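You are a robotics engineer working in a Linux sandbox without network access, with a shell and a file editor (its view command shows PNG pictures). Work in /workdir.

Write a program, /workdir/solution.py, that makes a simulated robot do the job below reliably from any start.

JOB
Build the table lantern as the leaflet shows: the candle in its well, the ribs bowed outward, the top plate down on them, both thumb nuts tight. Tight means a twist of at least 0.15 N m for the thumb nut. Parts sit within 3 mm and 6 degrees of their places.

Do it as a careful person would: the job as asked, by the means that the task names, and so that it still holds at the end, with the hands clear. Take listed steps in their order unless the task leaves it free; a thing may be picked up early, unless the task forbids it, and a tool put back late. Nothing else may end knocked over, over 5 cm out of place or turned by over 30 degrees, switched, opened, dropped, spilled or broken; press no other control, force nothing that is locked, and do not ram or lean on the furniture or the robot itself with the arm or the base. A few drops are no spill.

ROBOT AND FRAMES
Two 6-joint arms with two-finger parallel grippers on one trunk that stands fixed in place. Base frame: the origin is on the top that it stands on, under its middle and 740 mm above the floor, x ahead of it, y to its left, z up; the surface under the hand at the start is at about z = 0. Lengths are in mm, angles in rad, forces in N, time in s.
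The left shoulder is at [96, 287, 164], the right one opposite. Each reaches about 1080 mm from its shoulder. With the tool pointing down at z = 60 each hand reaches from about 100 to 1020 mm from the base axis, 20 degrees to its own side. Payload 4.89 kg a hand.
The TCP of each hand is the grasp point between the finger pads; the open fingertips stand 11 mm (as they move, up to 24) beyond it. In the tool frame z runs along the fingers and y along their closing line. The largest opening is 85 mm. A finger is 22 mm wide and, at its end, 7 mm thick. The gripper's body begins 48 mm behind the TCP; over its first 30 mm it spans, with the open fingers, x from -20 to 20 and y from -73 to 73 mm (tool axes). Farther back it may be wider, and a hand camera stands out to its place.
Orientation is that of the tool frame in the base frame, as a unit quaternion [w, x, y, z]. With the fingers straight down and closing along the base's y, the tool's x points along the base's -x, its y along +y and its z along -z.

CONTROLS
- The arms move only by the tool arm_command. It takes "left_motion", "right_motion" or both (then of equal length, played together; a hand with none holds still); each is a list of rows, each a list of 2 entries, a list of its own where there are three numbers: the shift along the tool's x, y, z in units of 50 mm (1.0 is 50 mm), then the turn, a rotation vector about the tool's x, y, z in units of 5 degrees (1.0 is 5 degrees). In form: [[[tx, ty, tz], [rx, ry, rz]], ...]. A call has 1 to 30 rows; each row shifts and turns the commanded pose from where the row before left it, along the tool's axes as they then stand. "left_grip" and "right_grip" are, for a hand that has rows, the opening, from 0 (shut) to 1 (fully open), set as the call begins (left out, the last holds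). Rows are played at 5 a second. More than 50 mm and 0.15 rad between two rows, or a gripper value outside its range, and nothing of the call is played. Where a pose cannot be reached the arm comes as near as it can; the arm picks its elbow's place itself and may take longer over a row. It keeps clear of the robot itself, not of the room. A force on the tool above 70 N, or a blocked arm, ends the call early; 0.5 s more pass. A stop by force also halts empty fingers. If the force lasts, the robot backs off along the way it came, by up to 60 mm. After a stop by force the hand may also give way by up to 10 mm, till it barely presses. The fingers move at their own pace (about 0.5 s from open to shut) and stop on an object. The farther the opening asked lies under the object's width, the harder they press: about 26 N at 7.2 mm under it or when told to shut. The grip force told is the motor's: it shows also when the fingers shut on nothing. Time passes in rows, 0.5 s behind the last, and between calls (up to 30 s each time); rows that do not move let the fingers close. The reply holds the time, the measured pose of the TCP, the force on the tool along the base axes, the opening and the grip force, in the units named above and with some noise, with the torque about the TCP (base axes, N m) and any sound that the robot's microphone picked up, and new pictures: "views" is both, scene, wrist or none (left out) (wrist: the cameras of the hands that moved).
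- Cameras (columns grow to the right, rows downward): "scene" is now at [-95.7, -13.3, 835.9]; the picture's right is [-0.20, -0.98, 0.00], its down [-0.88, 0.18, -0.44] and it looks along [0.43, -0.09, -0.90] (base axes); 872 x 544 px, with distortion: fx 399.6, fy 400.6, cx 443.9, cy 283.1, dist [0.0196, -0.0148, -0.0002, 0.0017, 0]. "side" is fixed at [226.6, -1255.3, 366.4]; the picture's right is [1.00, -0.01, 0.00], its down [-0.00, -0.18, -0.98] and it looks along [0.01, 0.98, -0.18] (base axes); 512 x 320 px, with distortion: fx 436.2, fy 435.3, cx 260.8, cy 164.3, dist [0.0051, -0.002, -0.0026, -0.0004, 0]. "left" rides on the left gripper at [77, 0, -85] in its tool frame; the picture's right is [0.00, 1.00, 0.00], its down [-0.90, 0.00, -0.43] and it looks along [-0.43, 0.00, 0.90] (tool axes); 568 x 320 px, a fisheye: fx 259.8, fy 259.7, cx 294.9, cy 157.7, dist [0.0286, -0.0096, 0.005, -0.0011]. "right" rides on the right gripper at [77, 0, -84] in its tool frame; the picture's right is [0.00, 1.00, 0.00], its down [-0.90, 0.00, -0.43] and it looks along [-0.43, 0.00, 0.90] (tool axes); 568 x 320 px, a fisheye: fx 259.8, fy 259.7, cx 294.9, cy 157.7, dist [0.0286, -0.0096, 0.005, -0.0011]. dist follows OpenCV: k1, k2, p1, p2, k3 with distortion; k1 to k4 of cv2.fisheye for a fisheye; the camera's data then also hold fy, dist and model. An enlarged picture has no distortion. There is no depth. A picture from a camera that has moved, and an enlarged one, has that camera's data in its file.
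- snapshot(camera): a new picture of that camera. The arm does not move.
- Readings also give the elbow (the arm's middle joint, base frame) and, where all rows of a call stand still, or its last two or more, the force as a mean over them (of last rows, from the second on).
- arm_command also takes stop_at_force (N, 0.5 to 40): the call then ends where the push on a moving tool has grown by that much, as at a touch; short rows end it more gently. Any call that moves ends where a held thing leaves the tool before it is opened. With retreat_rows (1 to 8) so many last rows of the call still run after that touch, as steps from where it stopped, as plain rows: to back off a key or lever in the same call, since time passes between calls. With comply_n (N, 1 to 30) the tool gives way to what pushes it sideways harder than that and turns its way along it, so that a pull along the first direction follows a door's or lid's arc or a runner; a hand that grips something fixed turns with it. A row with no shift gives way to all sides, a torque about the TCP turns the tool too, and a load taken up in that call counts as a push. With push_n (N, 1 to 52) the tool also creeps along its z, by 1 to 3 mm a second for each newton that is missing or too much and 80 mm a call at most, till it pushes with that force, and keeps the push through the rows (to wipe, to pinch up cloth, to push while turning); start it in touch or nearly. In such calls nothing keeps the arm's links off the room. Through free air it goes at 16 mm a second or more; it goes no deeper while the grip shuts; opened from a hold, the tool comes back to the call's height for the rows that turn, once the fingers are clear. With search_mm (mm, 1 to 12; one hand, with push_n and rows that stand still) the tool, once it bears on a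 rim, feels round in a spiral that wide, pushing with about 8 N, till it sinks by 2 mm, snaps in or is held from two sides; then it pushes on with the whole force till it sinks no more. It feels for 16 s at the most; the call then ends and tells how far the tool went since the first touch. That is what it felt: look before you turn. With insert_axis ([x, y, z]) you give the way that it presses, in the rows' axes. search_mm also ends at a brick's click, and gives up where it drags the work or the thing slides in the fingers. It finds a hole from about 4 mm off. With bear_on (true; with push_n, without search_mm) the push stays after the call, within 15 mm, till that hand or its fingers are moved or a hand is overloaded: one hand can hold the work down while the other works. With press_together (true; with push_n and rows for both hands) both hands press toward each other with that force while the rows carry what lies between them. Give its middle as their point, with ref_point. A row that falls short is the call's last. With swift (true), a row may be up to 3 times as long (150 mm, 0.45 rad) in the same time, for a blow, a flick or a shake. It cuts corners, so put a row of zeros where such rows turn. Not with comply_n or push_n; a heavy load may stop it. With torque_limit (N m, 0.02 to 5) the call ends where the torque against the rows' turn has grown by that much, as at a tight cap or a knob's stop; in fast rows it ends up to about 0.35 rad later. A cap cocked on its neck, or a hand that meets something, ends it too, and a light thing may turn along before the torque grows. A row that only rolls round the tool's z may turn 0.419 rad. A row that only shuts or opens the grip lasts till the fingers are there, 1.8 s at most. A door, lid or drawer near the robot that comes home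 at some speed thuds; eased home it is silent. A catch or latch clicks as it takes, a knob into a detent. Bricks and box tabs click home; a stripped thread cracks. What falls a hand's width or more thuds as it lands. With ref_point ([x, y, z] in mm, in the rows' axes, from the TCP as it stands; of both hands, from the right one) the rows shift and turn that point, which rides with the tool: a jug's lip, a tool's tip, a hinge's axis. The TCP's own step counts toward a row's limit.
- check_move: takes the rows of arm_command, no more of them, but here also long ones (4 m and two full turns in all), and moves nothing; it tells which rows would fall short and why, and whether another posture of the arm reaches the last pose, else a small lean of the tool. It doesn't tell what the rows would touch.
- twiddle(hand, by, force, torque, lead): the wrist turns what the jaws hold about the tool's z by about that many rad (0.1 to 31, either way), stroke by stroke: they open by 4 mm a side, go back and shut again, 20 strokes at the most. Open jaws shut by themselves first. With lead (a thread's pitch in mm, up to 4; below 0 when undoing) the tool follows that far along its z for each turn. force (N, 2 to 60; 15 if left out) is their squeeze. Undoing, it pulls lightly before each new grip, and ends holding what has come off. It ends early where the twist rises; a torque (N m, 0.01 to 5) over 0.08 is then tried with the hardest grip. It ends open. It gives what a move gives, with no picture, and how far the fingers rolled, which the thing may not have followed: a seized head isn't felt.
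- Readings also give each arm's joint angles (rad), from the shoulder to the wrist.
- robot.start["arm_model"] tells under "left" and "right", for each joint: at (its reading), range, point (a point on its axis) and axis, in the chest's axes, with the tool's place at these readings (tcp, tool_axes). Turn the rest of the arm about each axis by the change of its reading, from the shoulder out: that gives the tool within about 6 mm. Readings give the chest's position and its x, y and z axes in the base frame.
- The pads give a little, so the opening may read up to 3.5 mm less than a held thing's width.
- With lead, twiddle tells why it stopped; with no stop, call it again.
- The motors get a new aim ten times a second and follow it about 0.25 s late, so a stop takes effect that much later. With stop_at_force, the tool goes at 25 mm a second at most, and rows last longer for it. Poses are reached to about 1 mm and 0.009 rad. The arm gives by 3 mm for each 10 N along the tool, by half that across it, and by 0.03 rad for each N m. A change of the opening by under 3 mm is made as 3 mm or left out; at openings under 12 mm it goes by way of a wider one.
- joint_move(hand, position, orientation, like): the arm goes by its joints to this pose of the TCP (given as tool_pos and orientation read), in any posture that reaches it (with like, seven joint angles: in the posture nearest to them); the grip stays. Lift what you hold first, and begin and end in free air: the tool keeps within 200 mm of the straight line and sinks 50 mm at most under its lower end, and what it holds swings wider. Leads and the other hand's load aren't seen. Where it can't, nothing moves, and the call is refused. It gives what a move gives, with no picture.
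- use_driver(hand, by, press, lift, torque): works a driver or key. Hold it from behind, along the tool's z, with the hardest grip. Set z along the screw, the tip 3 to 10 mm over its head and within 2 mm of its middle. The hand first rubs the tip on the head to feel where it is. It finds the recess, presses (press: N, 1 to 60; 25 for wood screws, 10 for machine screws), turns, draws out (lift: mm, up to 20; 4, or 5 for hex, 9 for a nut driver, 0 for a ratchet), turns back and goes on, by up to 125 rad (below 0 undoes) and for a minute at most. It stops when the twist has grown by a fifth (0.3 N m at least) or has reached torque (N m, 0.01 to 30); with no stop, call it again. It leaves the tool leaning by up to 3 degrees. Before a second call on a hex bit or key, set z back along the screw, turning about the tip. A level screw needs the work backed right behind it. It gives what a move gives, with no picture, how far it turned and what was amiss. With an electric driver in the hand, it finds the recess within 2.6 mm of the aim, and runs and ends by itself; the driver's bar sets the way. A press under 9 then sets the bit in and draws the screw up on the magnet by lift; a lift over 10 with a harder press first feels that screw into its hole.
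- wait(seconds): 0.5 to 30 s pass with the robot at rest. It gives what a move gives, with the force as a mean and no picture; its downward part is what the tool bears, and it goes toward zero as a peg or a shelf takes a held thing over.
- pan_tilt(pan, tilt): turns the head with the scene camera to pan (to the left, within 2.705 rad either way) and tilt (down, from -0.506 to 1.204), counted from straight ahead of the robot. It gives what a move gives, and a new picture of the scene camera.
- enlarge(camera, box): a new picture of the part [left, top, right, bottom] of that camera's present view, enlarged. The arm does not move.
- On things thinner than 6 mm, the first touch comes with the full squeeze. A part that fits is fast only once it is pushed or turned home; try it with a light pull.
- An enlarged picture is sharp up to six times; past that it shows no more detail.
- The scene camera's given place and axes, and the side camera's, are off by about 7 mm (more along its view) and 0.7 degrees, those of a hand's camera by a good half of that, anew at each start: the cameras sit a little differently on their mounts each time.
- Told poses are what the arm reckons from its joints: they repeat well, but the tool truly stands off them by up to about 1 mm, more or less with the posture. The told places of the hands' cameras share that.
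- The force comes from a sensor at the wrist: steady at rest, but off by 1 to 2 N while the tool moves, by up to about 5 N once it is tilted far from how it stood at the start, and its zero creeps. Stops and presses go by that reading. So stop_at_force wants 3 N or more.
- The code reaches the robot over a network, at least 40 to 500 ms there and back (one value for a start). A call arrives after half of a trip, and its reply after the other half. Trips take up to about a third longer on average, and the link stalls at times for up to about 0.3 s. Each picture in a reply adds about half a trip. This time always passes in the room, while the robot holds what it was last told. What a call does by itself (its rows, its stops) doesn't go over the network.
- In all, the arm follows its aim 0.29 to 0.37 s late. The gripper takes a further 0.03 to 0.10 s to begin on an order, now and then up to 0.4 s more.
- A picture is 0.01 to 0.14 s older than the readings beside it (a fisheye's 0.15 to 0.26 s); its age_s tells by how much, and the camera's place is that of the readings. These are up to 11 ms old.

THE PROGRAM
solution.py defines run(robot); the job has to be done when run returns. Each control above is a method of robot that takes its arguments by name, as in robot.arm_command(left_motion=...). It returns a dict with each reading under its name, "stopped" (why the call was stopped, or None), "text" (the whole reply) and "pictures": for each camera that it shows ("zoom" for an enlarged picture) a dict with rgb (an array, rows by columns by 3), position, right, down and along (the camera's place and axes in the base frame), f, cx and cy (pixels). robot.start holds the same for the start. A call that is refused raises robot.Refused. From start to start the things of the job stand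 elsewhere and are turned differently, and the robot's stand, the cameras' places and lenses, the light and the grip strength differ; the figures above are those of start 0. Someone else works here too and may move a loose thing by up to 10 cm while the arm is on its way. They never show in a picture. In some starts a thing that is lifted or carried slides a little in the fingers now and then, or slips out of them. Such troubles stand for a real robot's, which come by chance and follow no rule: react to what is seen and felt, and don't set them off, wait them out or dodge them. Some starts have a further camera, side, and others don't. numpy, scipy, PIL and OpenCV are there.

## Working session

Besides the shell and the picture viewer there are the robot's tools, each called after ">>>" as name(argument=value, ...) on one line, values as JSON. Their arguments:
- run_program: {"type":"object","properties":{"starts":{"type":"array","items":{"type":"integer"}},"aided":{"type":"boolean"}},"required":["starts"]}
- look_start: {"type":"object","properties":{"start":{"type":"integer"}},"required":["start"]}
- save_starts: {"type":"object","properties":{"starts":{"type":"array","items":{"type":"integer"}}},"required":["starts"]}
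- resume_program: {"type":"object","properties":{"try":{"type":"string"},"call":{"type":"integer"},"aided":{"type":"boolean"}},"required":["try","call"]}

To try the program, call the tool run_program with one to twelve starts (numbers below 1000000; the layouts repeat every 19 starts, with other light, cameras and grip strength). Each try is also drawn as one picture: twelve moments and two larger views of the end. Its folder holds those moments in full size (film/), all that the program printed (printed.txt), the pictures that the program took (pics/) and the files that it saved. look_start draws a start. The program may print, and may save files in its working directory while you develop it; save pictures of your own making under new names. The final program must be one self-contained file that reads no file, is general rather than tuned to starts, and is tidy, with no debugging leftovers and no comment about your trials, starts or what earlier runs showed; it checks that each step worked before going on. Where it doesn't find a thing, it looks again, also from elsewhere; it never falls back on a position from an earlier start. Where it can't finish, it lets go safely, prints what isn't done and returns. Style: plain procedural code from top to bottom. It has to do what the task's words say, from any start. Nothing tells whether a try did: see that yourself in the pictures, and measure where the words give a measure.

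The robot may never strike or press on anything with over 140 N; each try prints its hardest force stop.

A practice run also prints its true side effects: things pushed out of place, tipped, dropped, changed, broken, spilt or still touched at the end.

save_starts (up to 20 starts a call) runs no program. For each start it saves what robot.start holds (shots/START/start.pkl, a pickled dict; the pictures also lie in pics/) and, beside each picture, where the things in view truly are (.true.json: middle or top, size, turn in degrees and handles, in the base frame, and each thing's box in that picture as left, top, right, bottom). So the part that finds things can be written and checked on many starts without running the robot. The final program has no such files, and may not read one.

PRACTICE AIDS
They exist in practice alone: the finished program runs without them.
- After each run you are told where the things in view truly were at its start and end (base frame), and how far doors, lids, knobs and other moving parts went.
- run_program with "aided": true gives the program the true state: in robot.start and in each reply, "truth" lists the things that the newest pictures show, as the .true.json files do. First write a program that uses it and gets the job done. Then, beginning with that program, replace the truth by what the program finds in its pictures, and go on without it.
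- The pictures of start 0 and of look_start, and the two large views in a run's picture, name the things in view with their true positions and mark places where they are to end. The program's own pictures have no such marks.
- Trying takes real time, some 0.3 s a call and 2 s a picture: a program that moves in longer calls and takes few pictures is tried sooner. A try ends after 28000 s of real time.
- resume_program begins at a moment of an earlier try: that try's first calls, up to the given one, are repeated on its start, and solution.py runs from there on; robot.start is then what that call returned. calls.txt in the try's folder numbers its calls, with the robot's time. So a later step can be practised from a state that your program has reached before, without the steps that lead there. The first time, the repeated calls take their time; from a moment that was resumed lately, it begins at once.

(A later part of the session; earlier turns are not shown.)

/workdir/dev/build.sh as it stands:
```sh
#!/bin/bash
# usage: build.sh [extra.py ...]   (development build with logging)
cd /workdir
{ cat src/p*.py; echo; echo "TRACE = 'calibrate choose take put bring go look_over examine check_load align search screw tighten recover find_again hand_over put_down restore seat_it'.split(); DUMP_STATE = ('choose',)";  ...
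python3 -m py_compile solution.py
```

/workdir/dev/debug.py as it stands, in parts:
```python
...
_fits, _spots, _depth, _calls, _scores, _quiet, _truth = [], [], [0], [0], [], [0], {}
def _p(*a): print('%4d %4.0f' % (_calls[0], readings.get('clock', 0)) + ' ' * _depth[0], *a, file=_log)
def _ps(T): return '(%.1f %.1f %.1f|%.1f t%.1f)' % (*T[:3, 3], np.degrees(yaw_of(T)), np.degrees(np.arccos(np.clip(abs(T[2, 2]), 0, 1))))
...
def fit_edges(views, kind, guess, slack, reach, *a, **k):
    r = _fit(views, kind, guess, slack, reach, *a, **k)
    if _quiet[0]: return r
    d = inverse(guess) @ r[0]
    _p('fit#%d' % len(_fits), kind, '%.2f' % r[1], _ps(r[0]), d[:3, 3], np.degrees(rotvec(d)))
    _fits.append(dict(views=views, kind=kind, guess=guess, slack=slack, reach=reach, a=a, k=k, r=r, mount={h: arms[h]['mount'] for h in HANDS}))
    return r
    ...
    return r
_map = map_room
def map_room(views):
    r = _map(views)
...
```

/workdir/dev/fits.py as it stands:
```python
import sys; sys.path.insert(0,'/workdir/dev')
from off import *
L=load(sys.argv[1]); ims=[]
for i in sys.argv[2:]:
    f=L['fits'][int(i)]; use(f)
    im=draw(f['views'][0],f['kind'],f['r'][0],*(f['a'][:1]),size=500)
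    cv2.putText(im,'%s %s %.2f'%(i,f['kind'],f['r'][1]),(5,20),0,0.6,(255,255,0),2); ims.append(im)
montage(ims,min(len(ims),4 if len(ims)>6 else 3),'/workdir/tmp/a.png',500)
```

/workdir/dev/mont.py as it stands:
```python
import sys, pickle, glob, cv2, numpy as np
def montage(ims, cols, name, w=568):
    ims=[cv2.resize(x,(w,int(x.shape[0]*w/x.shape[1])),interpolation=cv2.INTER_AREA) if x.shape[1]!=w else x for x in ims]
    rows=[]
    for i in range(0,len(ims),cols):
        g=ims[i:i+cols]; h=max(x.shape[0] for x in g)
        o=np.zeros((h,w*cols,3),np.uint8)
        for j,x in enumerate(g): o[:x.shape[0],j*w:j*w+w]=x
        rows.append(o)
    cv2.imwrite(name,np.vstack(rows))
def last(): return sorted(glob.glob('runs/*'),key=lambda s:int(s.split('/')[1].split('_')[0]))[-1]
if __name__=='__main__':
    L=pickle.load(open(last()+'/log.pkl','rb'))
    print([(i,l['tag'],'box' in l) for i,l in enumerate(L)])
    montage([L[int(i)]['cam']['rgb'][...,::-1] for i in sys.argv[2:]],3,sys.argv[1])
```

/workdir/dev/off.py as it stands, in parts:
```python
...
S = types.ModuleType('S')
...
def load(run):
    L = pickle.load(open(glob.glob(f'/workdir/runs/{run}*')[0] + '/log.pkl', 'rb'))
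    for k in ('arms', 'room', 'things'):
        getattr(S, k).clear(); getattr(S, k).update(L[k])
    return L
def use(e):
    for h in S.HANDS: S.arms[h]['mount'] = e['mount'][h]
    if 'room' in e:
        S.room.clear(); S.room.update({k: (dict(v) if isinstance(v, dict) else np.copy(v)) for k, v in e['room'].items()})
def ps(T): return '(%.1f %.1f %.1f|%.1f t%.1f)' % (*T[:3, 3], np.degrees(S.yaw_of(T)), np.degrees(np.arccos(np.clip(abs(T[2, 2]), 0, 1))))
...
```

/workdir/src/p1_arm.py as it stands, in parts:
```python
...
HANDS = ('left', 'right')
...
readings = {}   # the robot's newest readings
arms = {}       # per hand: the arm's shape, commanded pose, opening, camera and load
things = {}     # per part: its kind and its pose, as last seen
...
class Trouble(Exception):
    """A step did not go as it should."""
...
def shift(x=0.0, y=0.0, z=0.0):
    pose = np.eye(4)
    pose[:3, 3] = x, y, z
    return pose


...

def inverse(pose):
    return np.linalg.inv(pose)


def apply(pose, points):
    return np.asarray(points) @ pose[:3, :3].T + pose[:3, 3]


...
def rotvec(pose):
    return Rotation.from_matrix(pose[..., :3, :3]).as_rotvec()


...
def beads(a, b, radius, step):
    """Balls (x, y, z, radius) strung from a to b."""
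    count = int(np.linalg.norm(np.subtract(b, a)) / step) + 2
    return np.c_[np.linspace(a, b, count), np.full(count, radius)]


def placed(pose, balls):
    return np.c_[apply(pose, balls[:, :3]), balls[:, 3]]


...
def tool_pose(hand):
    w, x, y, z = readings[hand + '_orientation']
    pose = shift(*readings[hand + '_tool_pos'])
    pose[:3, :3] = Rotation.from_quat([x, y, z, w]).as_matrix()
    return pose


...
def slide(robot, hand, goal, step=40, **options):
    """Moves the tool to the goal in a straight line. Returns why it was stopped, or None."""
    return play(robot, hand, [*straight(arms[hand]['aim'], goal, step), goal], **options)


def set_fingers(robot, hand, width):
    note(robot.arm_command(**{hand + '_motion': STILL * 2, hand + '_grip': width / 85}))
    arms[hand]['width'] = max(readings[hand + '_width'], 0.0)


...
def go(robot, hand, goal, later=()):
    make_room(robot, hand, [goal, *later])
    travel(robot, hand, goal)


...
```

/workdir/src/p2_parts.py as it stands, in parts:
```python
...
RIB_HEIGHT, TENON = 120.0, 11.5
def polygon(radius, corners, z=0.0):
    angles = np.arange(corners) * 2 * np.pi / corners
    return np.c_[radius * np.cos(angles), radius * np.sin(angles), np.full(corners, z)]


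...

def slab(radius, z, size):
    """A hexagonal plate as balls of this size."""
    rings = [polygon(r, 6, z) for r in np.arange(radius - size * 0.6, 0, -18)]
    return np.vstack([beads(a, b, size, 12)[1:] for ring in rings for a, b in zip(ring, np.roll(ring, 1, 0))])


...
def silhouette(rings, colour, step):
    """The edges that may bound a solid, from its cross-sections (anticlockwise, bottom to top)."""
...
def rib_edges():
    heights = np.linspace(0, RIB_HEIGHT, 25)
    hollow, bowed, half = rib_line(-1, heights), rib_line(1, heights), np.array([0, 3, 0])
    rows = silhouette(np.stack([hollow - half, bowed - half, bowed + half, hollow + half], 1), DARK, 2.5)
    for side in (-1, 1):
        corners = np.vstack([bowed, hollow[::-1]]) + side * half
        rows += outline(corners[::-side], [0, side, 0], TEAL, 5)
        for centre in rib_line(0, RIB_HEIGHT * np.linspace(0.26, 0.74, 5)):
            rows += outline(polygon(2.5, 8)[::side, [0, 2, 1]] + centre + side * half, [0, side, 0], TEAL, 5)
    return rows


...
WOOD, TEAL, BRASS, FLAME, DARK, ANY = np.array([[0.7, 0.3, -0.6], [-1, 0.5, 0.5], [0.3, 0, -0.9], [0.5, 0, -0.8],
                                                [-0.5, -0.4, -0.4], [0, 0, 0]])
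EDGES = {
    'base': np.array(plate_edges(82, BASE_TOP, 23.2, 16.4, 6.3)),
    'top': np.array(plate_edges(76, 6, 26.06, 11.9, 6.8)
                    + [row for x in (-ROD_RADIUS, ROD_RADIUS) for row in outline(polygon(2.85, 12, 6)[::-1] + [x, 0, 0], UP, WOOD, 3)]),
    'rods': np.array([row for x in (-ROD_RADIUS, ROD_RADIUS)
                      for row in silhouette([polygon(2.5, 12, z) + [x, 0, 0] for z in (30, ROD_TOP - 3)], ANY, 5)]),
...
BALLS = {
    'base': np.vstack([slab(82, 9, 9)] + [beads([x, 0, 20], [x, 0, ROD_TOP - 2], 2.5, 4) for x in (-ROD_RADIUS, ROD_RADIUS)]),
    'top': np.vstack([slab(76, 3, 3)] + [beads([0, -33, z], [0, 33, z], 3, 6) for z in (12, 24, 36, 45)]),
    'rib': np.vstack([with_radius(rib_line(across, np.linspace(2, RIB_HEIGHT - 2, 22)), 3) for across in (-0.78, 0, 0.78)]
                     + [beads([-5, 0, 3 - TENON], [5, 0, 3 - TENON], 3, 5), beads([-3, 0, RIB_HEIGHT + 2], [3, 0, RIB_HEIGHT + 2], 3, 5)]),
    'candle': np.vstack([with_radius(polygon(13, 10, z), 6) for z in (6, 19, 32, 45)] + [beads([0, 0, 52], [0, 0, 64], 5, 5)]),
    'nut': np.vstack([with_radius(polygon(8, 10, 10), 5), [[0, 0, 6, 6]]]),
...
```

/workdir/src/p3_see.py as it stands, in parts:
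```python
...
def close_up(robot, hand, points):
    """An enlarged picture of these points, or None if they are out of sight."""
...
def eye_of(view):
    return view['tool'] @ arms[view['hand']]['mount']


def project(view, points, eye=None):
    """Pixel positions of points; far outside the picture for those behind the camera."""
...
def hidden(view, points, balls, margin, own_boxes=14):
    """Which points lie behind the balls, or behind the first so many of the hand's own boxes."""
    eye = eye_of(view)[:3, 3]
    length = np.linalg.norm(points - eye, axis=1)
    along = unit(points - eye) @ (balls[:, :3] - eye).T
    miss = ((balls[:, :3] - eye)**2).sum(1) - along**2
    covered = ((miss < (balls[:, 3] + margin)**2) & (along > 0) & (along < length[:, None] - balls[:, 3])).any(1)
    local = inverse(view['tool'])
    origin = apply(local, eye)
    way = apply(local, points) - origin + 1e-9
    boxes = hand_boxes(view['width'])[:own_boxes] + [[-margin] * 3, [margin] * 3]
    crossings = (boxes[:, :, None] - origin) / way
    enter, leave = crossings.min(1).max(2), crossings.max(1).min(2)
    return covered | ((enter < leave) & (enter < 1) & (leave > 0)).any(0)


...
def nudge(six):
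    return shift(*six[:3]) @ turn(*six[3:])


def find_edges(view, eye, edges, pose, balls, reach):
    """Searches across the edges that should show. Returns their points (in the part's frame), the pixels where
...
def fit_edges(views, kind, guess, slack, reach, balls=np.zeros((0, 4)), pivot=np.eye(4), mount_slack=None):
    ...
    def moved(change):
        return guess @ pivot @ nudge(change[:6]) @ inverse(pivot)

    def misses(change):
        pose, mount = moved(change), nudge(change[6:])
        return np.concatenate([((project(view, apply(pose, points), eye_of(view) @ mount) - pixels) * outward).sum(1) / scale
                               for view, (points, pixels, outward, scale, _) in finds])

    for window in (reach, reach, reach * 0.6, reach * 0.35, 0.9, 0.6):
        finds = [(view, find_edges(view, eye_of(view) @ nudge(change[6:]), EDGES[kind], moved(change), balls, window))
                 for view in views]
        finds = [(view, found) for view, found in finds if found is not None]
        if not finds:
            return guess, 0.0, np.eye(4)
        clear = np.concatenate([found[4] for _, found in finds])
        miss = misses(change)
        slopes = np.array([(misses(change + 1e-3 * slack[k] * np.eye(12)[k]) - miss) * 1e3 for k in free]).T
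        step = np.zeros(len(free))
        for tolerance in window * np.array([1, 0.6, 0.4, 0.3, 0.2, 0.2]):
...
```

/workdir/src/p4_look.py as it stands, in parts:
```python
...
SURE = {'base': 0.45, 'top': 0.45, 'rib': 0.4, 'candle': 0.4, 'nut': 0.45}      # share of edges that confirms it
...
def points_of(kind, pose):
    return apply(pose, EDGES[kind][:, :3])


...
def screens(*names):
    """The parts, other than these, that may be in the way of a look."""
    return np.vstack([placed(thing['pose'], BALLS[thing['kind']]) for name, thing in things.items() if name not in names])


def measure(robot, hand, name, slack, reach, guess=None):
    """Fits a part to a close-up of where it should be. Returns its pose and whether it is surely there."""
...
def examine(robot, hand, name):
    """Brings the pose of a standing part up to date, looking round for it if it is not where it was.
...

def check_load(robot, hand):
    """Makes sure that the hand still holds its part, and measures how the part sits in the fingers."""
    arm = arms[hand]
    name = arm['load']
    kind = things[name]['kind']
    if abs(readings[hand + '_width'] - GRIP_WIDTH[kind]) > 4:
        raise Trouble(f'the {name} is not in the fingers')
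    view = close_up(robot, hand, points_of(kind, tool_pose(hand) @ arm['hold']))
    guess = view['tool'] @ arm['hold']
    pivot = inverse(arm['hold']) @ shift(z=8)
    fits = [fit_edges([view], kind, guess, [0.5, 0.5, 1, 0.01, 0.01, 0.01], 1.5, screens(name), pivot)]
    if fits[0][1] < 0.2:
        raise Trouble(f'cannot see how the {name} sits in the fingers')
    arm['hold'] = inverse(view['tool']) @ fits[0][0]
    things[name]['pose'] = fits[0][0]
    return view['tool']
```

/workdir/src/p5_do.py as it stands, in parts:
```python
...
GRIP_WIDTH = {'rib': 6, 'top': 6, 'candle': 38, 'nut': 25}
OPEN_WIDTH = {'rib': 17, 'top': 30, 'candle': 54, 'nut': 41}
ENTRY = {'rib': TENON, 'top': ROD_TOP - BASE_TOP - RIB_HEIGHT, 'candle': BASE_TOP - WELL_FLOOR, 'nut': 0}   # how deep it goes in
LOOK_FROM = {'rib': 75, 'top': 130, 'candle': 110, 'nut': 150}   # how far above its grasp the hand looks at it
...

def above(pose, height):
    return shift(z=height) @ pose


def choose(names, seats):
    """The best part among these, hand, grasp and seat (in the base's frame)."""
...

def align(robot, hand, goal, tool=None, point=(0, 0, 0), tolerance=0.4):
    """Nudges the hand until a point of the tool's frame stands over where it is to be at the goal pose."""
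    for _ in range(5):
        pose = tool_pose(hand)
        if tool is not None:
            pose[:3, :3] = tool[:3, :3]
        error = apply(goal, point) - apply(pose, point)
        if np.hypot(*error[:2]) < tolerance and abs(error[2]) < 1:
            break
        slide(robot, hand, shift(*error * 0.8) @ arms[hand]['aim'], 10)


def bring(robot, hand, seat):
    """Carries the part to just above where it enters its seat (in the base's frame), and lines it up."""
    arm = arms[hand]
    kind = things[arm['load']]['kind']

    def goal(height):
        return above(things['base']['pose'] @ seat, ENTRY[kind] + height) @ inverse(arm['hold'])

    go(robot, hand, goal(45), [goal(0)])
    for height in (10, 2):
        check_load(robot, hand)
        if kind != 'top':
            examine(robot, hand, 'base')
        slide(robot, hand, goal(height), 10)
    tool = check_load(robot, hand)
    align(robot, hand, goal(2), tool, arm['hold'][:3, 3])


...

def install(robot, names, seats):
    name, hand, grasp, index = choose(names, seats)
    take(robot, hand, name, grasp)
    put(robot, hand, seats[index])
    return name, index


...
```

View /workdir/tmp/a.png

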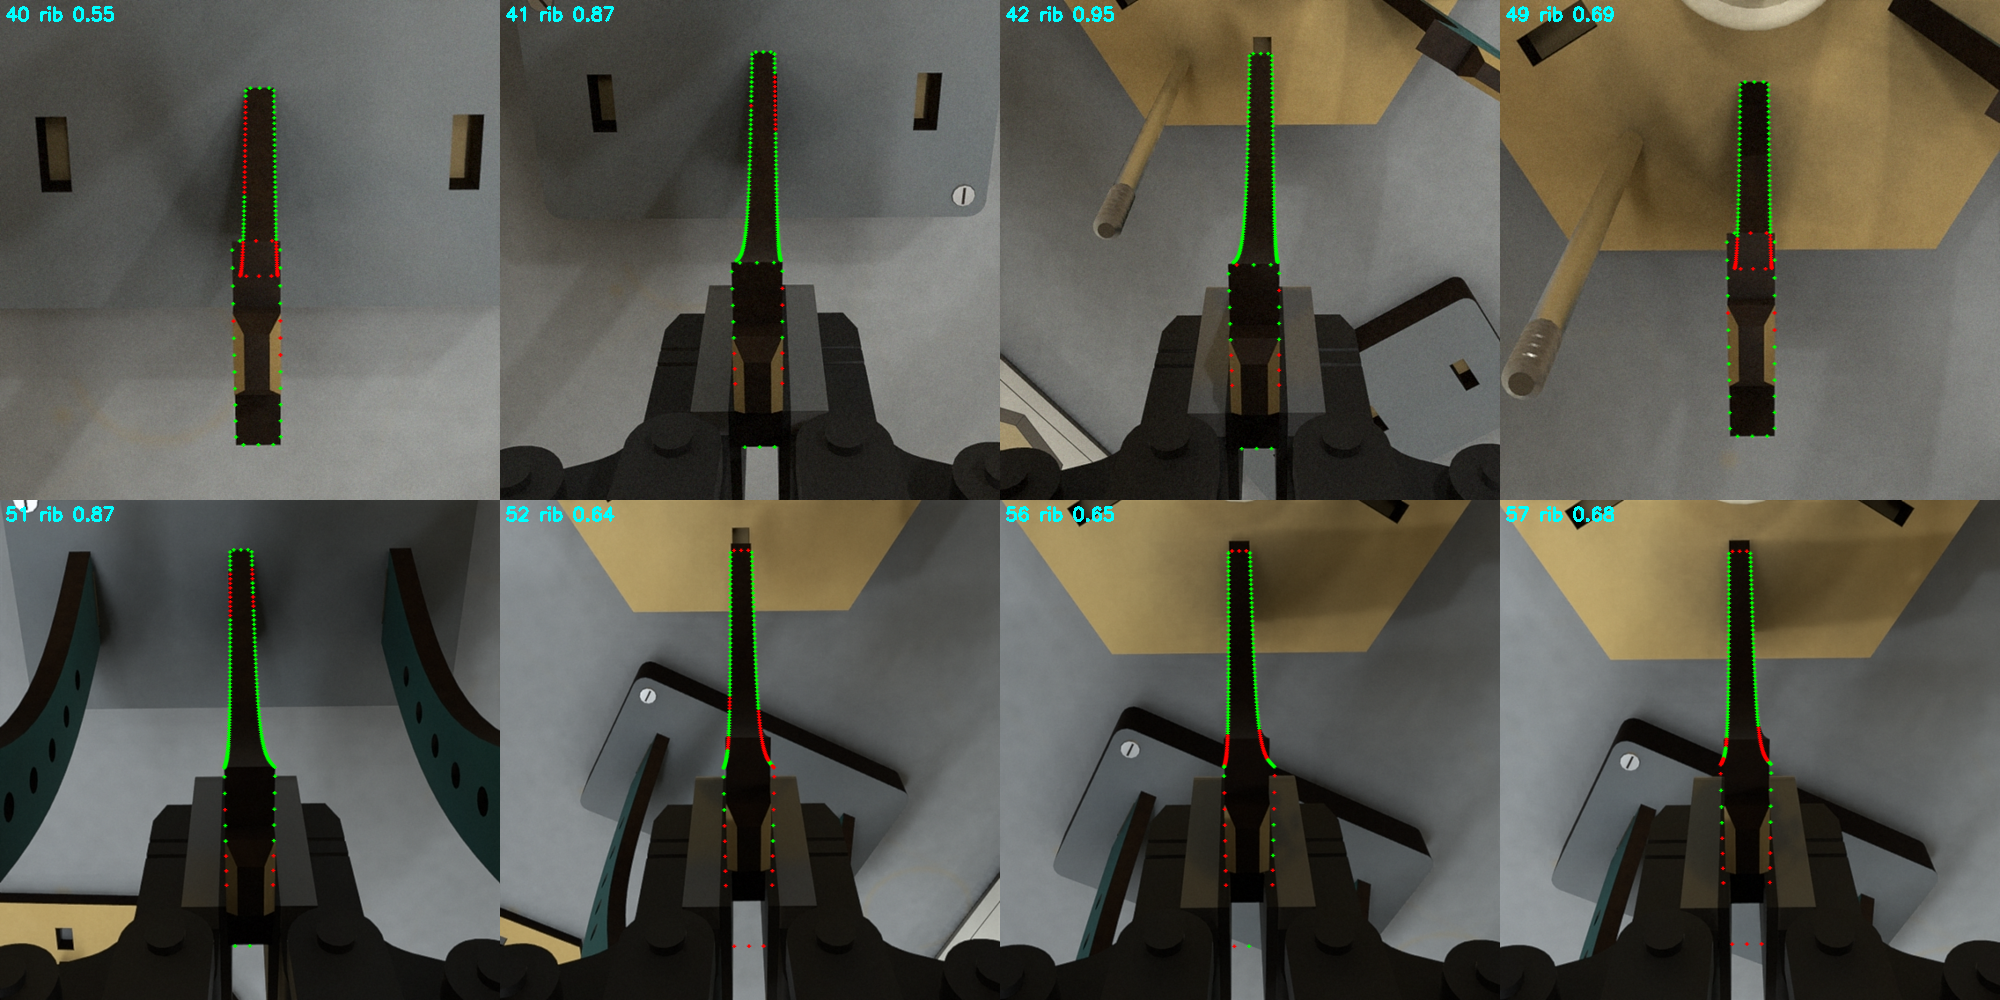

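```bash
cd /workdir; python3 - <<'EOF'
p='src/p2_parts.py'; s=open(p).read()
s=s.replace('''    rows = silhouette(np.stack([hollow - half, bowed - half, bowed + half, hollow + half], 1), DARK, 2.5)
''','''    rows = silhouette(np.stack([hollow - half, bowed - half, bowed + half, hollow + half], 1), DARK, 3)
    rows += 4 * [row for row in rows if abs(row[4]) > 0.9 and abs(row[2] - RIB_HEIGHT / 2) > 59]   # its ends count more
''')
open(p,'w').write(s)
EOF
cat > tmp/a.py <<'EOF'
import sys; sys.path.insert(0,'dev')
from off import *
L=load('016'); F=L['fits']
for i in (12,17,21,22,26,27,51,52,56,57):
    f=F[i]; use(f); t=time.time()
    r=[S.fit_edges(f['views'],f['kind'],S.shift(z=-d)@f['guess'],[0.5,0.5,1.5,0.01,0.01,0.01],1.5,*f['a']) for d in range(-6,25,3)]
    print(i,' '.join('%.2f/%.1f'%(x[1],f['guess'][2,3]-x[0][2,3]) for x in r),'%.1f s'%(time.time()-t))
for i in (20,30,40,50,29,39):
    f=F[i]; use(f); v=f['views'][0]
    p,sh,_=S.fit_edges([v],'rib',f['guess'],f['slack'],f['reach'],*f['a'])
    e=S.find_edges(v,S.eye_of(v),S.EDGES['rib'],p,f['a'][0],0.6)
    m=((S.project(v,S.apply(p,e[0]))-e[1])*e[2]).sum(1)/e[3]
    print(i,'%.2f'%sh,ps(p),'scale',np.median(e[3]).round(1))
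    if i in (40,29):
      for side in (-3,3):
        k=(abs(e[0][:,1]-side)<0.01)&(e[0][:,2]<110); print('  ',(m*e[4]+9*~e[4])[k][::3])
EOF
python3 tmp/a.py
```

```text
12 0.13/-5.2 0.78/-0.2 0.78/-0.1 0.78/0.1 0.19/5.7 0.17/8.3 0.14/11.7 0.10/15.0 0.12/18.3 0.10/21.1 0.09/24.0 0.5 s
17 0.13/-5.9 0.25/-2.6 0.59/-0.1 0.20/2.7 0.23/5.8 0.21/8.3 0.15/11.4 0.10/15.0 0.11/17.9 0.13/20.5 0.11/23.9 0.5 s
21 0.71/-5.5 0.71/-1.7 0.85/0.2 0.86/0.5 0.64/5.2 0.65/7.2 0.46/11.9 0.45/14.9 0.44/17.9 0.44/21.0 0.44/23.9 0.5 s
22 0.75/-5.1 0.92/-0.1 0.93/0.3 0.77/2.6 0.75/4.5 0.73/8.0 0.64/12.4 0.65/15.5 0.64/17.6 0.57/20.1 0.60/23.8 0.5 s
26 0.75/-5.9 0.75/-2.0 0.93/0.0 0.77/2.9 0.77/5.3 0.74/8.2 0.62/11.7 0.61/14.4 0.51/19.4 0.50/20.1 0.42/23.9 0.5 s
27 0.73/-5.3 0.77/-1.7 0.94/-0.1 0.76/3.2 0.75/6.1 0.72/8.6 0.60/10.6 0.56/14.8 0.54/19.4 0.54/20.2 0.58/26.2 0.5 s
51 0.74/-5.2 0.76/-1.7 0.85/0.3 0.84/0.6 0.63/5.7 0.61/8.5 0.56/11.3 0.46/14.9 0.41/17.8 0.35/20.9 0.36/23.9 0.5 s
52 0.45/-5.9 0.60/-3.0 0.51/0.6 0.71/3.6 0.78/7.2 0.76/9.0 0.67/11.9 0.73/15.3 0.70/18.3 0.63/20.9 0.68/24.6 0.5 s
56 0.55/-5.8 0.54/-3.1 0.61/-0.5 0.79/4.9 0.84/7.1 0.92/8.8 0.73/11.8 0.73/14.7 0.70/17.4 0.72/19.1 0.60/23.8 0.5 s
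57 0.53/-5.8 0.56/-3.0 0.57/0.6 0.65/3.7 0.86/7.0 0.93/8.7 0.72/12.2 0.73/14.7 0.73/17.8 0.65/20.5 0.62/23.4 0.5 s
20 0.54 (359.7 219.5 18.1|89.4 t0.1) scale 6.4
30 0.54 (270.0 219.5 18.1|89.8 t0.1) scale 6.4
40 0.59 (315.1 219.5 18.1|89.8 t0.1) scale 6.4
   [-0.04 -0.55  9.    9.    9.   -0.05  0.04  9.    9.    9.    9.  ]
   [ 0.03  0.03 -0.22 -0.2  -0.01 -0.01 -0.    0.    9.    9.   -0.49]
50 0.59 (315.3 -120.1 18.1|-90.0 t0.1) scale 6.4
29 0.75 (219.9 61.3 17.9|116.9 t0.3) scale 6.4
   [ 0.03 -0.1   0.03 -0.   -0.01  0.01  0.02  9.    9.    9.    9.  ]
   [-0.02  0.02  0.02  0.04  0.03 -0.01  0.   -0.02  9.    9.    9.  ]
39 0.71 (194.4 20.9 18.5|176.7 t0.3) scale 6.4
```

```bash
cd /workdir; python3 - <<'EOF'
p='src/p2_parts.py'; s=open(p).read()
s=s.replace("for z in (6, 19, 32, 45)] + [beads([0, 0, 52], [0, 0, 64], 5, 5)]),","for z in (6, 18, 31, 43)] + [beads([0, 0, 53], [0, 0, 64], 3.5, 5)]),")
open(p,'w').write(s)
p='src/p3_see.py'; s=open(p).read()
s=s.replace('''        finds = [(view, find_edges(view, eye_of(view) @ nudge(change[6:]), EDGES[kind], moved(change), balls, window))
''','''        own = placed(moved(change), BALLS.get(kind, balls[:0])) - [0, 0, 0, 1.2]
        finds = [(view, find_edges(view, eye_of(view) @ nudge(change[6:]), EDGES[kind], moved(change), np.vstack([balls, own]), window))
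''')
s=s.replace('''    eye = eye_of(view)[:3, 3]
    length = np.linalg.norm(points - eye, axis=1)
''','''    eye = eye_of(view)[:3, 3]
    length = np.linalg.norm(points - eye, axis=1)
''')
open(p,'w').write(s)
EOF
cat > tmp/a.py <<'EOF'
import sys; sys.path.insert(0,'dev')
from off import *
L=load('016'); F=L['fits']
for i in (0,10,11,12,13,17,18,19,20,21,22,23,29,30,40,50,39,53):
    f=F[i]; use(f); t=time.time()
    r=S.fit_edges(f['views'],f['kind'],f['guess'],f['slack'],f['reach'],*f['a'],**f['k'])
    print(i,f['kind'],'%.2f -> %.2f'%(f['r'][1],r[1]),(r[0]-f['r'][0])[:3,3],'%.2f s'%(time.time()-t))
EOF
python3 tmp/a.py
```

```text
0 base 0.93 -> 0.94 [-0.  0. -0.] 0.24 s
10 candle 0.96 -> 0.96 [ 0.   -0.01  0.01] 0.06 s
11 candle 0.81 -> 0.83 [-0.   -0.    0.01] 0.05 s
12 candle 0.78 -> 0.81 [-0.   -0.    0.01] 0.05 s
13 base 0.97 -> 0.98 [ 0. -0. -0.] 0.04 s
17 candle 0.59 -> 0.61 [-0.01 -0.01  0.01] 0.04 s
18 base 0.99 -> 1.00 [-0. -0. -0.] 0.05 s
19 candle 0.91 -> 0.91 [-0.03  0.03 -0.02] 0.05 s
20 rib 0.48 -> 0.61 [-0.   -0.04  0.05] 0.04 s
21 rib 0.85 -> 0.85 [-0.02 -0.   -0.23] 0.04 s
22 rib 0.95 -> 0.93 [ 0.03 -0.06 -0.08] 0.04 s
23 base 0.97 -> 0.99 [-0. -0.  0.] 0.04 s
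29 rib 0.71 -> 0.85 [-0.03  0.06 -0.41] 0.04 s
30 rib 0.48 -> 0.65 [ 0.   -0.06  0.05] 0.04 s
40 rib 0.55 -> 0.65 [ 0.   -0.03  0.02] 0.04 s
50 rib 0.55 -> 0.71 [0.   0.04 0.03] 0.04 s
39 rib 0.70 -> 0.81 [ 0.04 -0.    0.08] 0.04 s
53 base 0.84 -> 0.87 [0. 0. 0.] 0.04 s
```

```bash
cd /workdir; python3 - <<'EOF'
p='src/p4_look.py'; s=open(p).read()
old=s[s.index("def check_load("):]
new='''def check_load(robot, hand):
    """Makes sure that the hand still holds its part, and measures how the part sits in the fingers,
    in which it may have slid. Returns the tool's pose as the picture tells it."""
    arm = arms[hand]
    name = arm['load']
    kind = things[name]['kind']
    if abs(readings[hand + '_width'] - GRIP_WIDTH[kind]) > 4:
        raise Trouble(f'the {name} is not in the fingers')
    guess = tool_pose(hand) @ arm['hold']
    view = close_up(robot, hand, np.vstack([points_of(kind, guess), points_of(kind, above(guess, -15))]))
    guess = view['tool'] @ arm['hold']
    pivot = inverse(arm['hold']) @ shift(z=8)

    def fit(pose):
        return fit_edges([view], kind, pose, [0.5, 0.5, 1.5, 0.01, 0.01, 0.01], 1.5, screens(name), pivot)[:2]

    pose, share = fit(guess)
    if share < 0.8:
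        slid = max((fit(above(guess, -drop)) for drop in np.arange(-6, 42, 2.5)), key=lambda found: found[1])
        pose, share = max((pose, share + 0.04), fit(slid[0]), key=lambda found: found[1])
    if share < SURE[kind]:
        raise Trouble(f'cannot see how the {name} sits in the fingers')
    arm['hold'] = inverse(view['tool']) @ pose
    things[name]['pose'] = pose
    return view['tool']


'''
s=s.replace(old,new)
s=s.replace("placed(thing['pose'], BALLS[thing['kind']]) for name, thing in things.items() if name not in names","placed(thing['pose'], SCREENS[thing['kind']]) for name, thing in things.items() if name not in names")
open(p,'w').write(s)
p='src/p2_parts.py'; s=open(p).read()
s=s.rstrip('\n')+'''
SCREENS = dict(BALLS, top=np.vstack([BALLS['top'], slab(76, 3, 4.5, 7, 26)]))


'''
s=s.replace('''def slab(radius, z, size):
    """A hexagonal plate as balls of this size."""
    rings = [polygon(r, 6, z) for r in np.arange(radius - size * 0.6, 0, -18)]
    return np.vstack([beads(a, b, size, 12)[1:] for''','''def slab(radius, z, size, step=14, hole=0):
    """A hexagonal plate as balls of this size."""
    rings = [polygon(r, 6, z) for r in np.arange(radius - size * 0.8, hole, -step)]
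    return np.vstack([beads(a, b, size, step)[1:] for''')
open(p,'w').write(s)
p='src/p1_arm.py'; s=open(p).read()
s=s.replace('''def inverse(pose):''','''def above(pose, height):
    return shift(z=height) @ pose


def inverse(pose):''')
open(p,'w').write(s)
p='src/p5_do.py'; s=open(p).read()
s=s.replace('''def above(pose, height):
    return shift(z=height) @ pose


''','')
s=s.replace("tolerance=0.4):","tolerance=0.55):").replace("if np.hypot(*error[:2]) < tolerance and abs(error[2]) < 1:","if abs(error[:2]).max() < tolerance and abs(error[2]) < 1.5:")
old=s[s.index("def bring("):s.index("def install(")]
new='''def line_up(robot, hand, seat):
    """Brings the part to just above where it enters its seat (in the base's frame)."""
    arm = arms[hand]
    kind = things[arm['load']]['kind']

    def goal(height):
        return above(things['base']['pose'] @ seat, ENTRY[kind] + height) @ inverse(arm['hold'])

    for height in (10, 2):
        check_load(robot, hand)
        examine(robot, hand, 'base')
        slide(robot, hand, goal(height), 10)
    tool = check_load(robot, hand)
    align(robot, hand, goal(2), tool, arm['hold'][:3, 3])


def put(robot, hand, seat):
    """Lowers the part into its seat and lets go."""
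    arm = arms[hand]
    name = arm['load']
    kind = things[name]['kind']
    goal = above(things['base']['pose'] @ seat, ENTRY[kind]) @ inverse(arm['hold'])
    go(robot, hand, above(goal, 45), [goal])
    for attempt in range(4):
        line_up(robot, hand, seat)
        slide(robot, hand, above(arm['aim'], -ENTRY[kind] - 4), 1.5, stop_at_force=6)
        check_load(robot, hand)
        if things[name]['pose'][2, 3] < seat[2, 3] + 1.5:
            break
        slide(robot, hand, above(arm['aim'], seat[2, 3] + ENTRY[kind] + 20 - things[name]['pose'][2, 3]), 5)
    else:
        raise Trouble(f'the {name} does not go home')
    set_fingers(robot, hand, OPEN_WIDTH[kind])
    arm['load'] = None
    slide(robot, hand, above(arm['aim'], 40), 10)
    slide(robot, hand, above(arm['aim'], LOOK_FROM[kind] - 40))
    examine(robot, hand, 'base')
    pose, sure = measure(robot, hand, name, [2, 2, 3, 0.03, 0.03, 0.03], 2, things['base']['pose'] @ seat)
    things[name]['pose'] = pose


'''
s=s.replace(old,new)
open(p,'w').write(s)
p='dev/debug.py'; s=open(p).read()
s=s.replace("_map = map_room\n","""_check = check_load
def check_load(robot, hand):
    _quiet[0] = 2; h0 = arms[hand]['hold']; _tmp.clear()
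    try: return _check(robot, hand)
    finally:
        _quiet[0] = 0
        if _tmp:
            f = max(_tmp, key=lambda f: f['r'][1]); d = inverse(h0) @ arms[hand]['hold']
            _p(' load#%d' % len(_fits), f['kind'], '%.2f (first %.2f)' % (f['r'][1], _tmp[0]['r'][1]), _ps(things[arms[hand]['load']]['pose']), d[:3, 3], np.degrees(rotvec(d)), 'SLID' if abs(d[2, 3]) > 2 else ''); _fits.append(f)
_tmp = []
_map = map_room
""")
s=s.replace("    if _quiet[0]: return r\n","    if _quiet[0] == 2: _tmp.append(dict(views=views, kind=kind, guess=guess, slack=slack, reach=reach, a=a, k=k, r=r, mount={h: arms[h]['mount'] for h in HANDS}))\n    if _quiet[0]: return r\n")
open(p,'w').write(s)
p='dev/build.sh'; s=open(p).read()
s=s.replace("put bring go look_over examine check_load align search","put look_over search")
open(p,'w').write(s)
EOF
dev/build.sh
```

```text
(no output)
```

>>> run_program(starts=[0], aided=true)

```text
start 0: the program ran to its end; ended at 452 s after 242 calls; force stops 0; side effects: ln top is still touched; picture: runs/017_start0/film.png
truly, at the start (base frame, mm): lantern base middle [242.0, 20.0, 78.0], turned -153.0 degrees; electric candle middle [393.0, 296.0, 35.0], turned 33.0 degrees; lantern rib middle [270.0, 226.0, 75.0], turned 90.0 degrees; lantern rib middle [315.0, 226.0, 75.0], turned 90.0 degrees; lantern rib middle [360.0, 226.0, 75.0], turned 90.0 degrees; lantern rib middle [270.0, -127.0, 75.0], turned -90.0 degrees; lantern rib middle [315.0, -127.0, 75.0], turned -90.0 degrees; lantern rib middle [360.0, -127.0, 75.0], turned -90.0 degrees; top plate middle [242.0, -310.0, 24.0], turned 177.0 degrees; thumb nut middle [170.0, 161.0, 8.0], turned -126.0 degrees; thumb nut middle [184.0, 228.0,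 8.0], turned -90.0 degrees; leaflet middle [543.0, -7.0, 133.0], turned -87.0 degrees
truly, at the end (base frame, mm): lantern base middle [242.0, 19.0, 78.0], turned -153.0 degrees; electric candle middle [242.0, 19.0, 41.0], turned 76.0 degrees; lantern rib middle [267.0, -29.0, 75.0], turned -63.0 degrees; lantern rib middle [212.0, -26.0, 75.0], turned -123.0 degrees; lantern rib middle [296.0, 17.0, 75.0], turned -3.0 degrees; lantern rib middle [271.0, 65.0, 75.0], turned 57.0 degrees; lantern rib middle [208.0, 137.0, 19.0], turned -156.0 degrees; lantern rib middle [187.0, 22.0, 75.0], turned 177.0 degrees; top plate middle [243.0, -310.0, 25.0], turned -151.0 degrees; thumb nut middle [169.0, 160.0, 8.0], turned -126.0 degrees; thumb nut middle [184.0, 228.0, 8.0], turned -90.0 degrees; axle cap middle [280.0, -475.0, 9.0], turned -90.0 degrees; axle cap middle [340.0, -470.0, 9.0], turned -90.0 degrees; blue gear middle [265.0, -560.0, 10.0], turned 110.0 degrees; green gear middle [355.0, -555.0, 10.0], turned 180.0 degrees; leaflet middle [543.0, -7.0, 133.0], turned -87.0 degrees
<run_path>.Trouble: cannot see how the top sits in the fingers
```

```bash
cd /workdir; sed -n '/choose \[rib/,$p' runs/017_start0/log.txt | grep -v "  -> \|choose" | cut -c1-150 | grep -v "fit#.* base 0.9\|load#.* rib 0.[89]" 
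```

```text
  67  127 take  left rib 2 (20.0 0.0 105.0|180.0 t0.0)
  71  139  fit#20 rib 0.65 (314.5 -120.1 18.1|-89.9 t0.1) [-1.69 -0.82  0.06] [0.04 0.05 0.27]
  75  148  play left {'stop_at_force': 10} (314.9 -140.2 123.6|89.7 t0.3) short [0.4  0.01 0.57] F [-0.1, 0.1, 0.2] w 16.8 
  79  154 put  left (0.0 48.0 18.0|90.0 t0.0)
  82  163   load#22 rib 0.70 (first 0.53) (219.9 63.0 48.9|116.6 t0.7) [  1.54  -0.34 -26.41] [-0.28 -0.73 -0.06] SLID
  85  166   load#24 rib 0.77 (first 0.72) (220.0 64.8 40.7|117.1 t0.7) [0.68 0.02 0.03] [ 0.04 -0.36 -0.02] 
  88  169   load#26 rib 0.64 (first 0.64) (219.0 63.2 31.5|117.0 t0.5) [ 0.92  0.26 -0.24] [ 0.18 -0.39 -0.1 ] 
  90  176  play left {'stop_at_force': 6} (211.6 80.0 148.2|-62.7 t1.1) short [-0.08 -0.63  0.19] F [-0.1, 0.1, 0.6] w 6.0 
  91  176   load#27 rib 0.74 (first 0.69) (220.2 62.8 16.2|116.9 t0.5) [ 0.05 -0.09 -0.1 ] [-0.06 -0.03 -0.09] 
  96  182  fit#29 rib 0.21 (219.8 63.2 17.9|117.3 t0.4) [ 0.15 -0.02 -0.13] [0.35 0.04 0.06]
  96  182 take  left rib 5 (20.0 0.0 105.0|180.0 t0.0)
  99  192  fit#30 rib 0.91 (269.6 -120.1 18.1|-90.0 t0.1) [-1.05 -0.21  0.09] [ 0.07  0.1  -0.59]
 103  200  play left {'stop_at_force': 10} (269.5 -140.0 122.9|90.2 t0.3) short [-0.74 -0.9  -0.03] F [-0.3, -0.3, 0.7] w 16.8 
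 107  206 put  left (41.6 24.0 18.0|30.0 t0.0)
 116  224  play left {'stop_at_force': 6} (278.3 76.5 123.2|-123.2 t0.1) short [-0.32 -0.65  1.95] F [0.1, 0.7, 4.0] w 6.0 
 122  229  fit#39 rib 0.72 (267.5 60.2 17.9|57.0 t0.2) [-0.12  0.08 -0.23] [ 0.1   0.05 -0.29]
 122  229 take  left rib 3 (20.0 0.0 105.0|180.0 t0.0)
 125  237  fit#40 rib 0.74 (359.6 -120.2 18.1|-89.9 t0.1) [ 1.01 -0.37  0.08] [0.06 0.05 0.29]
 127  243  play left {'stop_at_force': 10} (359.2 -140.0 123.9|89.8 t0.2) short [-0.41  0.23  0.82] F [0.3, 0.1, 0.6] w 16.8 
 131  249 put  left (-41.6 24.0 18.0|150.0 t0.0)
 134  255  fit#43 base 0.87 (241.4 20.2 -0.0|27.3 t0.1) [-0.1   0.4  -0.18] [-0.03 -0.02 -0.03]
 137  258  fit#45 base 0.88 (241.3 20.2 0.1|27.3 t0.1) [-0.11  0.06  0.16] [-0.04 -0.   -0.01]
 141  266  play left {'stop_at_force': 6} (173.7 23.2 124.1|-2.9 t0.2) short [-0.05 -0.34  1.77] F [-1.6, 0.4, 5.7] w 6.0 
 147  273  fit#49 rib 0.84 (193.5 22.1 18.4|177.0 t0.0) [0.22 0.03 0.14] [-0.06  0.02 -0.28]
 147  273 take  right rib 4 (20.0 0.0 105.0|180.0 t0.0)
 151  285  fit#50 rib 0.70 (270.0 219.5 18.0|89.9 t0.1) [-0.51  0.48  0.05] [-0.05  0.07 -0.76]
 154  291  play right {'stop_at_force': 10} (269.9 239.5 124.0|-89.7 t0.3) short [-0.35 -0.51  1.07] F [0.3, -0.2, -0.3] w 16.5 
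 158  298 put  right (-0.0 -48.0 18.0|-90.0 t0.0)
 168  316  play right {'stop_at_force': 6} (272.6 -41.1 124.0|117.3 t0.4) short [0.25 0.5  1.91] F [-0.5, -1.1, 4.4] w 6.0 
 174  323  fit#59 rib 0.70 (263.6 -23.8 17.9|-62.7 t0.2) [-0.11  0.14 -0.03] [-0.07 -0.02  0.23]
 174  323 take  right rib 1 (20.0 0.0 105.0|180.0 t0.0)
 177  331  fit#60 rib 0.73 (359.7 219.6 18.1|90.0 t0.1) [-0.94 -0.23  0.13] [-0.01  0.09  0.21]
 179  336  play right {'stop_at_force': 10} (359.6 239.2 122.9|-90.2 t0.4) short [-0.13 -0.37 -0.23] F [0.2, 0.4, -0.5] w 16.8 
 183  343 put  right (41.6 -24.0 18.0|-30.0 t0.0)
 193  361  play right {'stop_at_force': 6} (310.0 15.9 122.9|177.4 t0.6) short [0.16 0.03 1.88] F [-0.3, -0.1, 3.8] w 6.0 
 199  368  fit#69 rib 0.88 (289.7 16.7 18.1|-2.7 t0.1) [0.14 0.11 0.19] [ 0.14 -0.07  0.22]
 199  368 take  left rib 6 (20.0 0.0 105.0|180.0 t0.0)
 204  384  fit#70 rib 0.60 (314.9 220.4 18.1|89.6 t0.1) [0.69 0.2  0.06] [0.09 0.03 0.57]
 207  391  play left {'stop_at_force': 10} (314.8 240.3 123.3|-90.3 t0.3) short [ 0.01 -1.15  0.43] F [0.0, -0.4, 0.7] w 16.8 
 211  397 put  left (-41.6 -24.0 18.0|-150.0 t0.0)
 216  409  fit#73 base 0.79 (241.3 20.0 0.0|27.3 t0.2) [ 0.21  1.06 -0.06] [ 0.   -0.03  0.18]
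 219  413  fit#75 base 0.82 (241.1 19.8 0.2|27.3 t0.1) [-0.24 -0.15  0.23] [ 0.01 -0.03  0.04]
 224  423  play left {'stop_at_force': 6} (205.8 -38.1 125.4|57.2 t0.6) short [-0.23 -0.62  0.88] F [-0.3, -0.4, 2.7] w 6.0 
 229  429  fit#78 base 0.81 (241.3 19.7 0.3|27.3 t0.1) [ 0.15 -0.1   0.05] [ 0.01 -0.02  0.01]
 230  429  fit#79 rib 0.83 (215.5 -20.7 18.4|-122.5 t0.0) [0.   0.05 0.05] [0.09 0.12 0.13]
 230  429 take  left top (0.0 0.0 36.0|-90.0 t0.0)
 234  438  fit#80 top 0.85 (241.8 -309.3 -0.1|57.6 t0.0) [-0.33  0.68 -0.08] [-0.03  0.03  0.04]
 240  450  play left {'stop_at_force': 10} (242.3 -309.6 36.2|-61.1 t0.3) short [-0.09  0.03  0.39] F [-0.4, -0.3, 0.4] w 30.0 
 242  452   load#81 top 0.07 (first 0.07) (241.8 -309.3 -0.1|-2.4 t0.0) [-0.  0.  0.] [-0.  0. -0.] 
 242  452  TROUBLE cannot see how the top sits in the fingers
tall(robot, ['top'], [shift(z=BASE_TOP + RIB_HEIGHT) @ turn(z=yaw) for yaw in (0, np.pi)])
  File "solution.py", line 1175, in install
    take(robot, hand, name, grasp)
  File "solution.py", line 1115, in take
    check_load(robot, hand)
  File "solution.py", line 1250, in check_load
    try: return _check(robot, hand)
  File "solution.py", line 1044, in check_load
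    raise Trouble(f'cannot see how the {name} sits in the fingers')
<run_path>.Trouble: cannot see how the top sits in the fingers

 242  452 end; real 431 cpu 29
```

View /workdir/runs/017_start0/film.png

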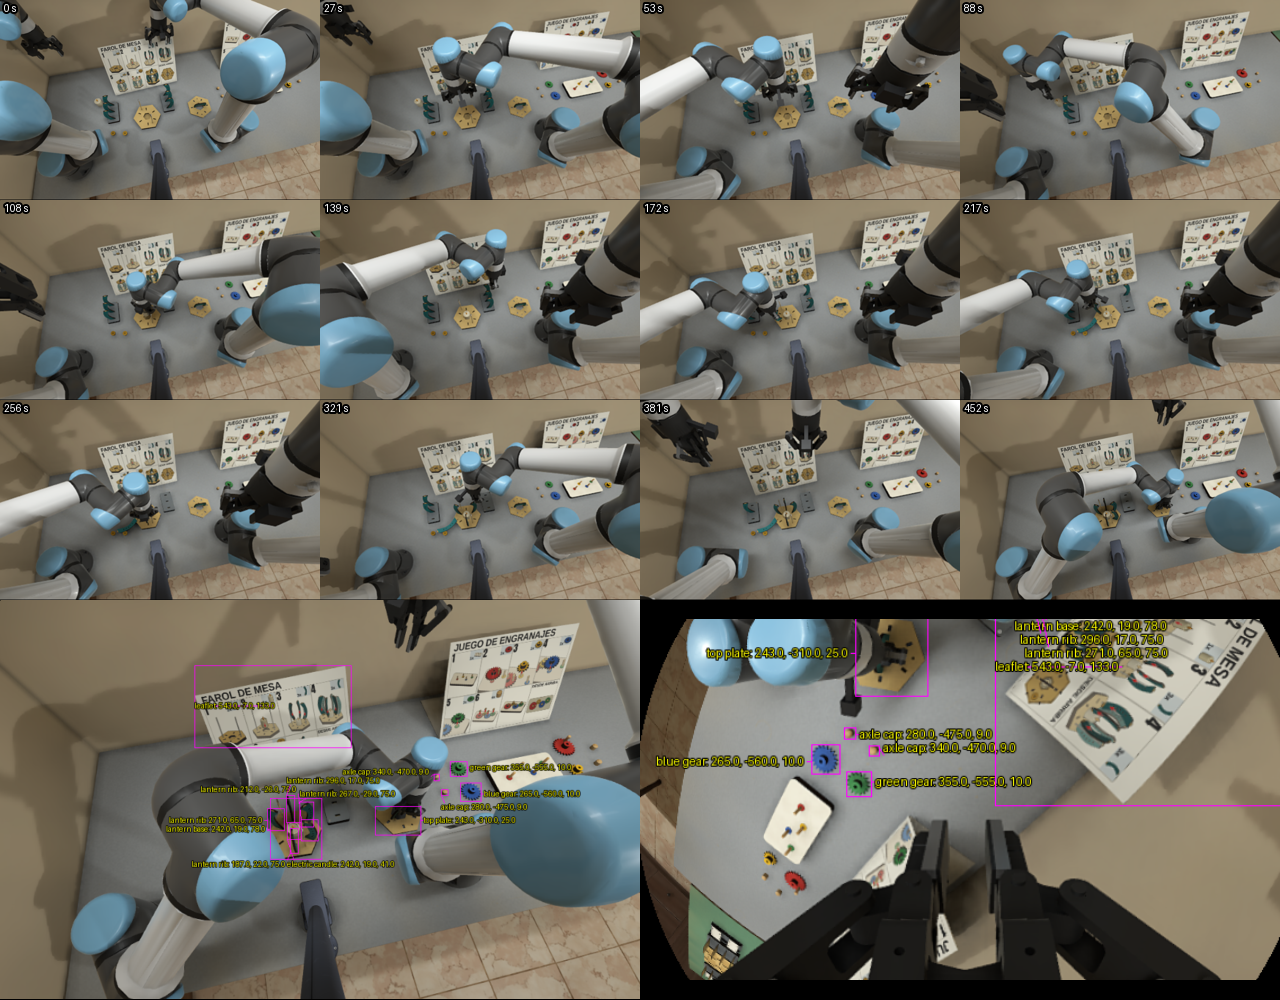

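```bash
cd /workdir; python3 dev/fits.py 017 21 22 24 26 27 28 29 80
```

```text
(no output)
```

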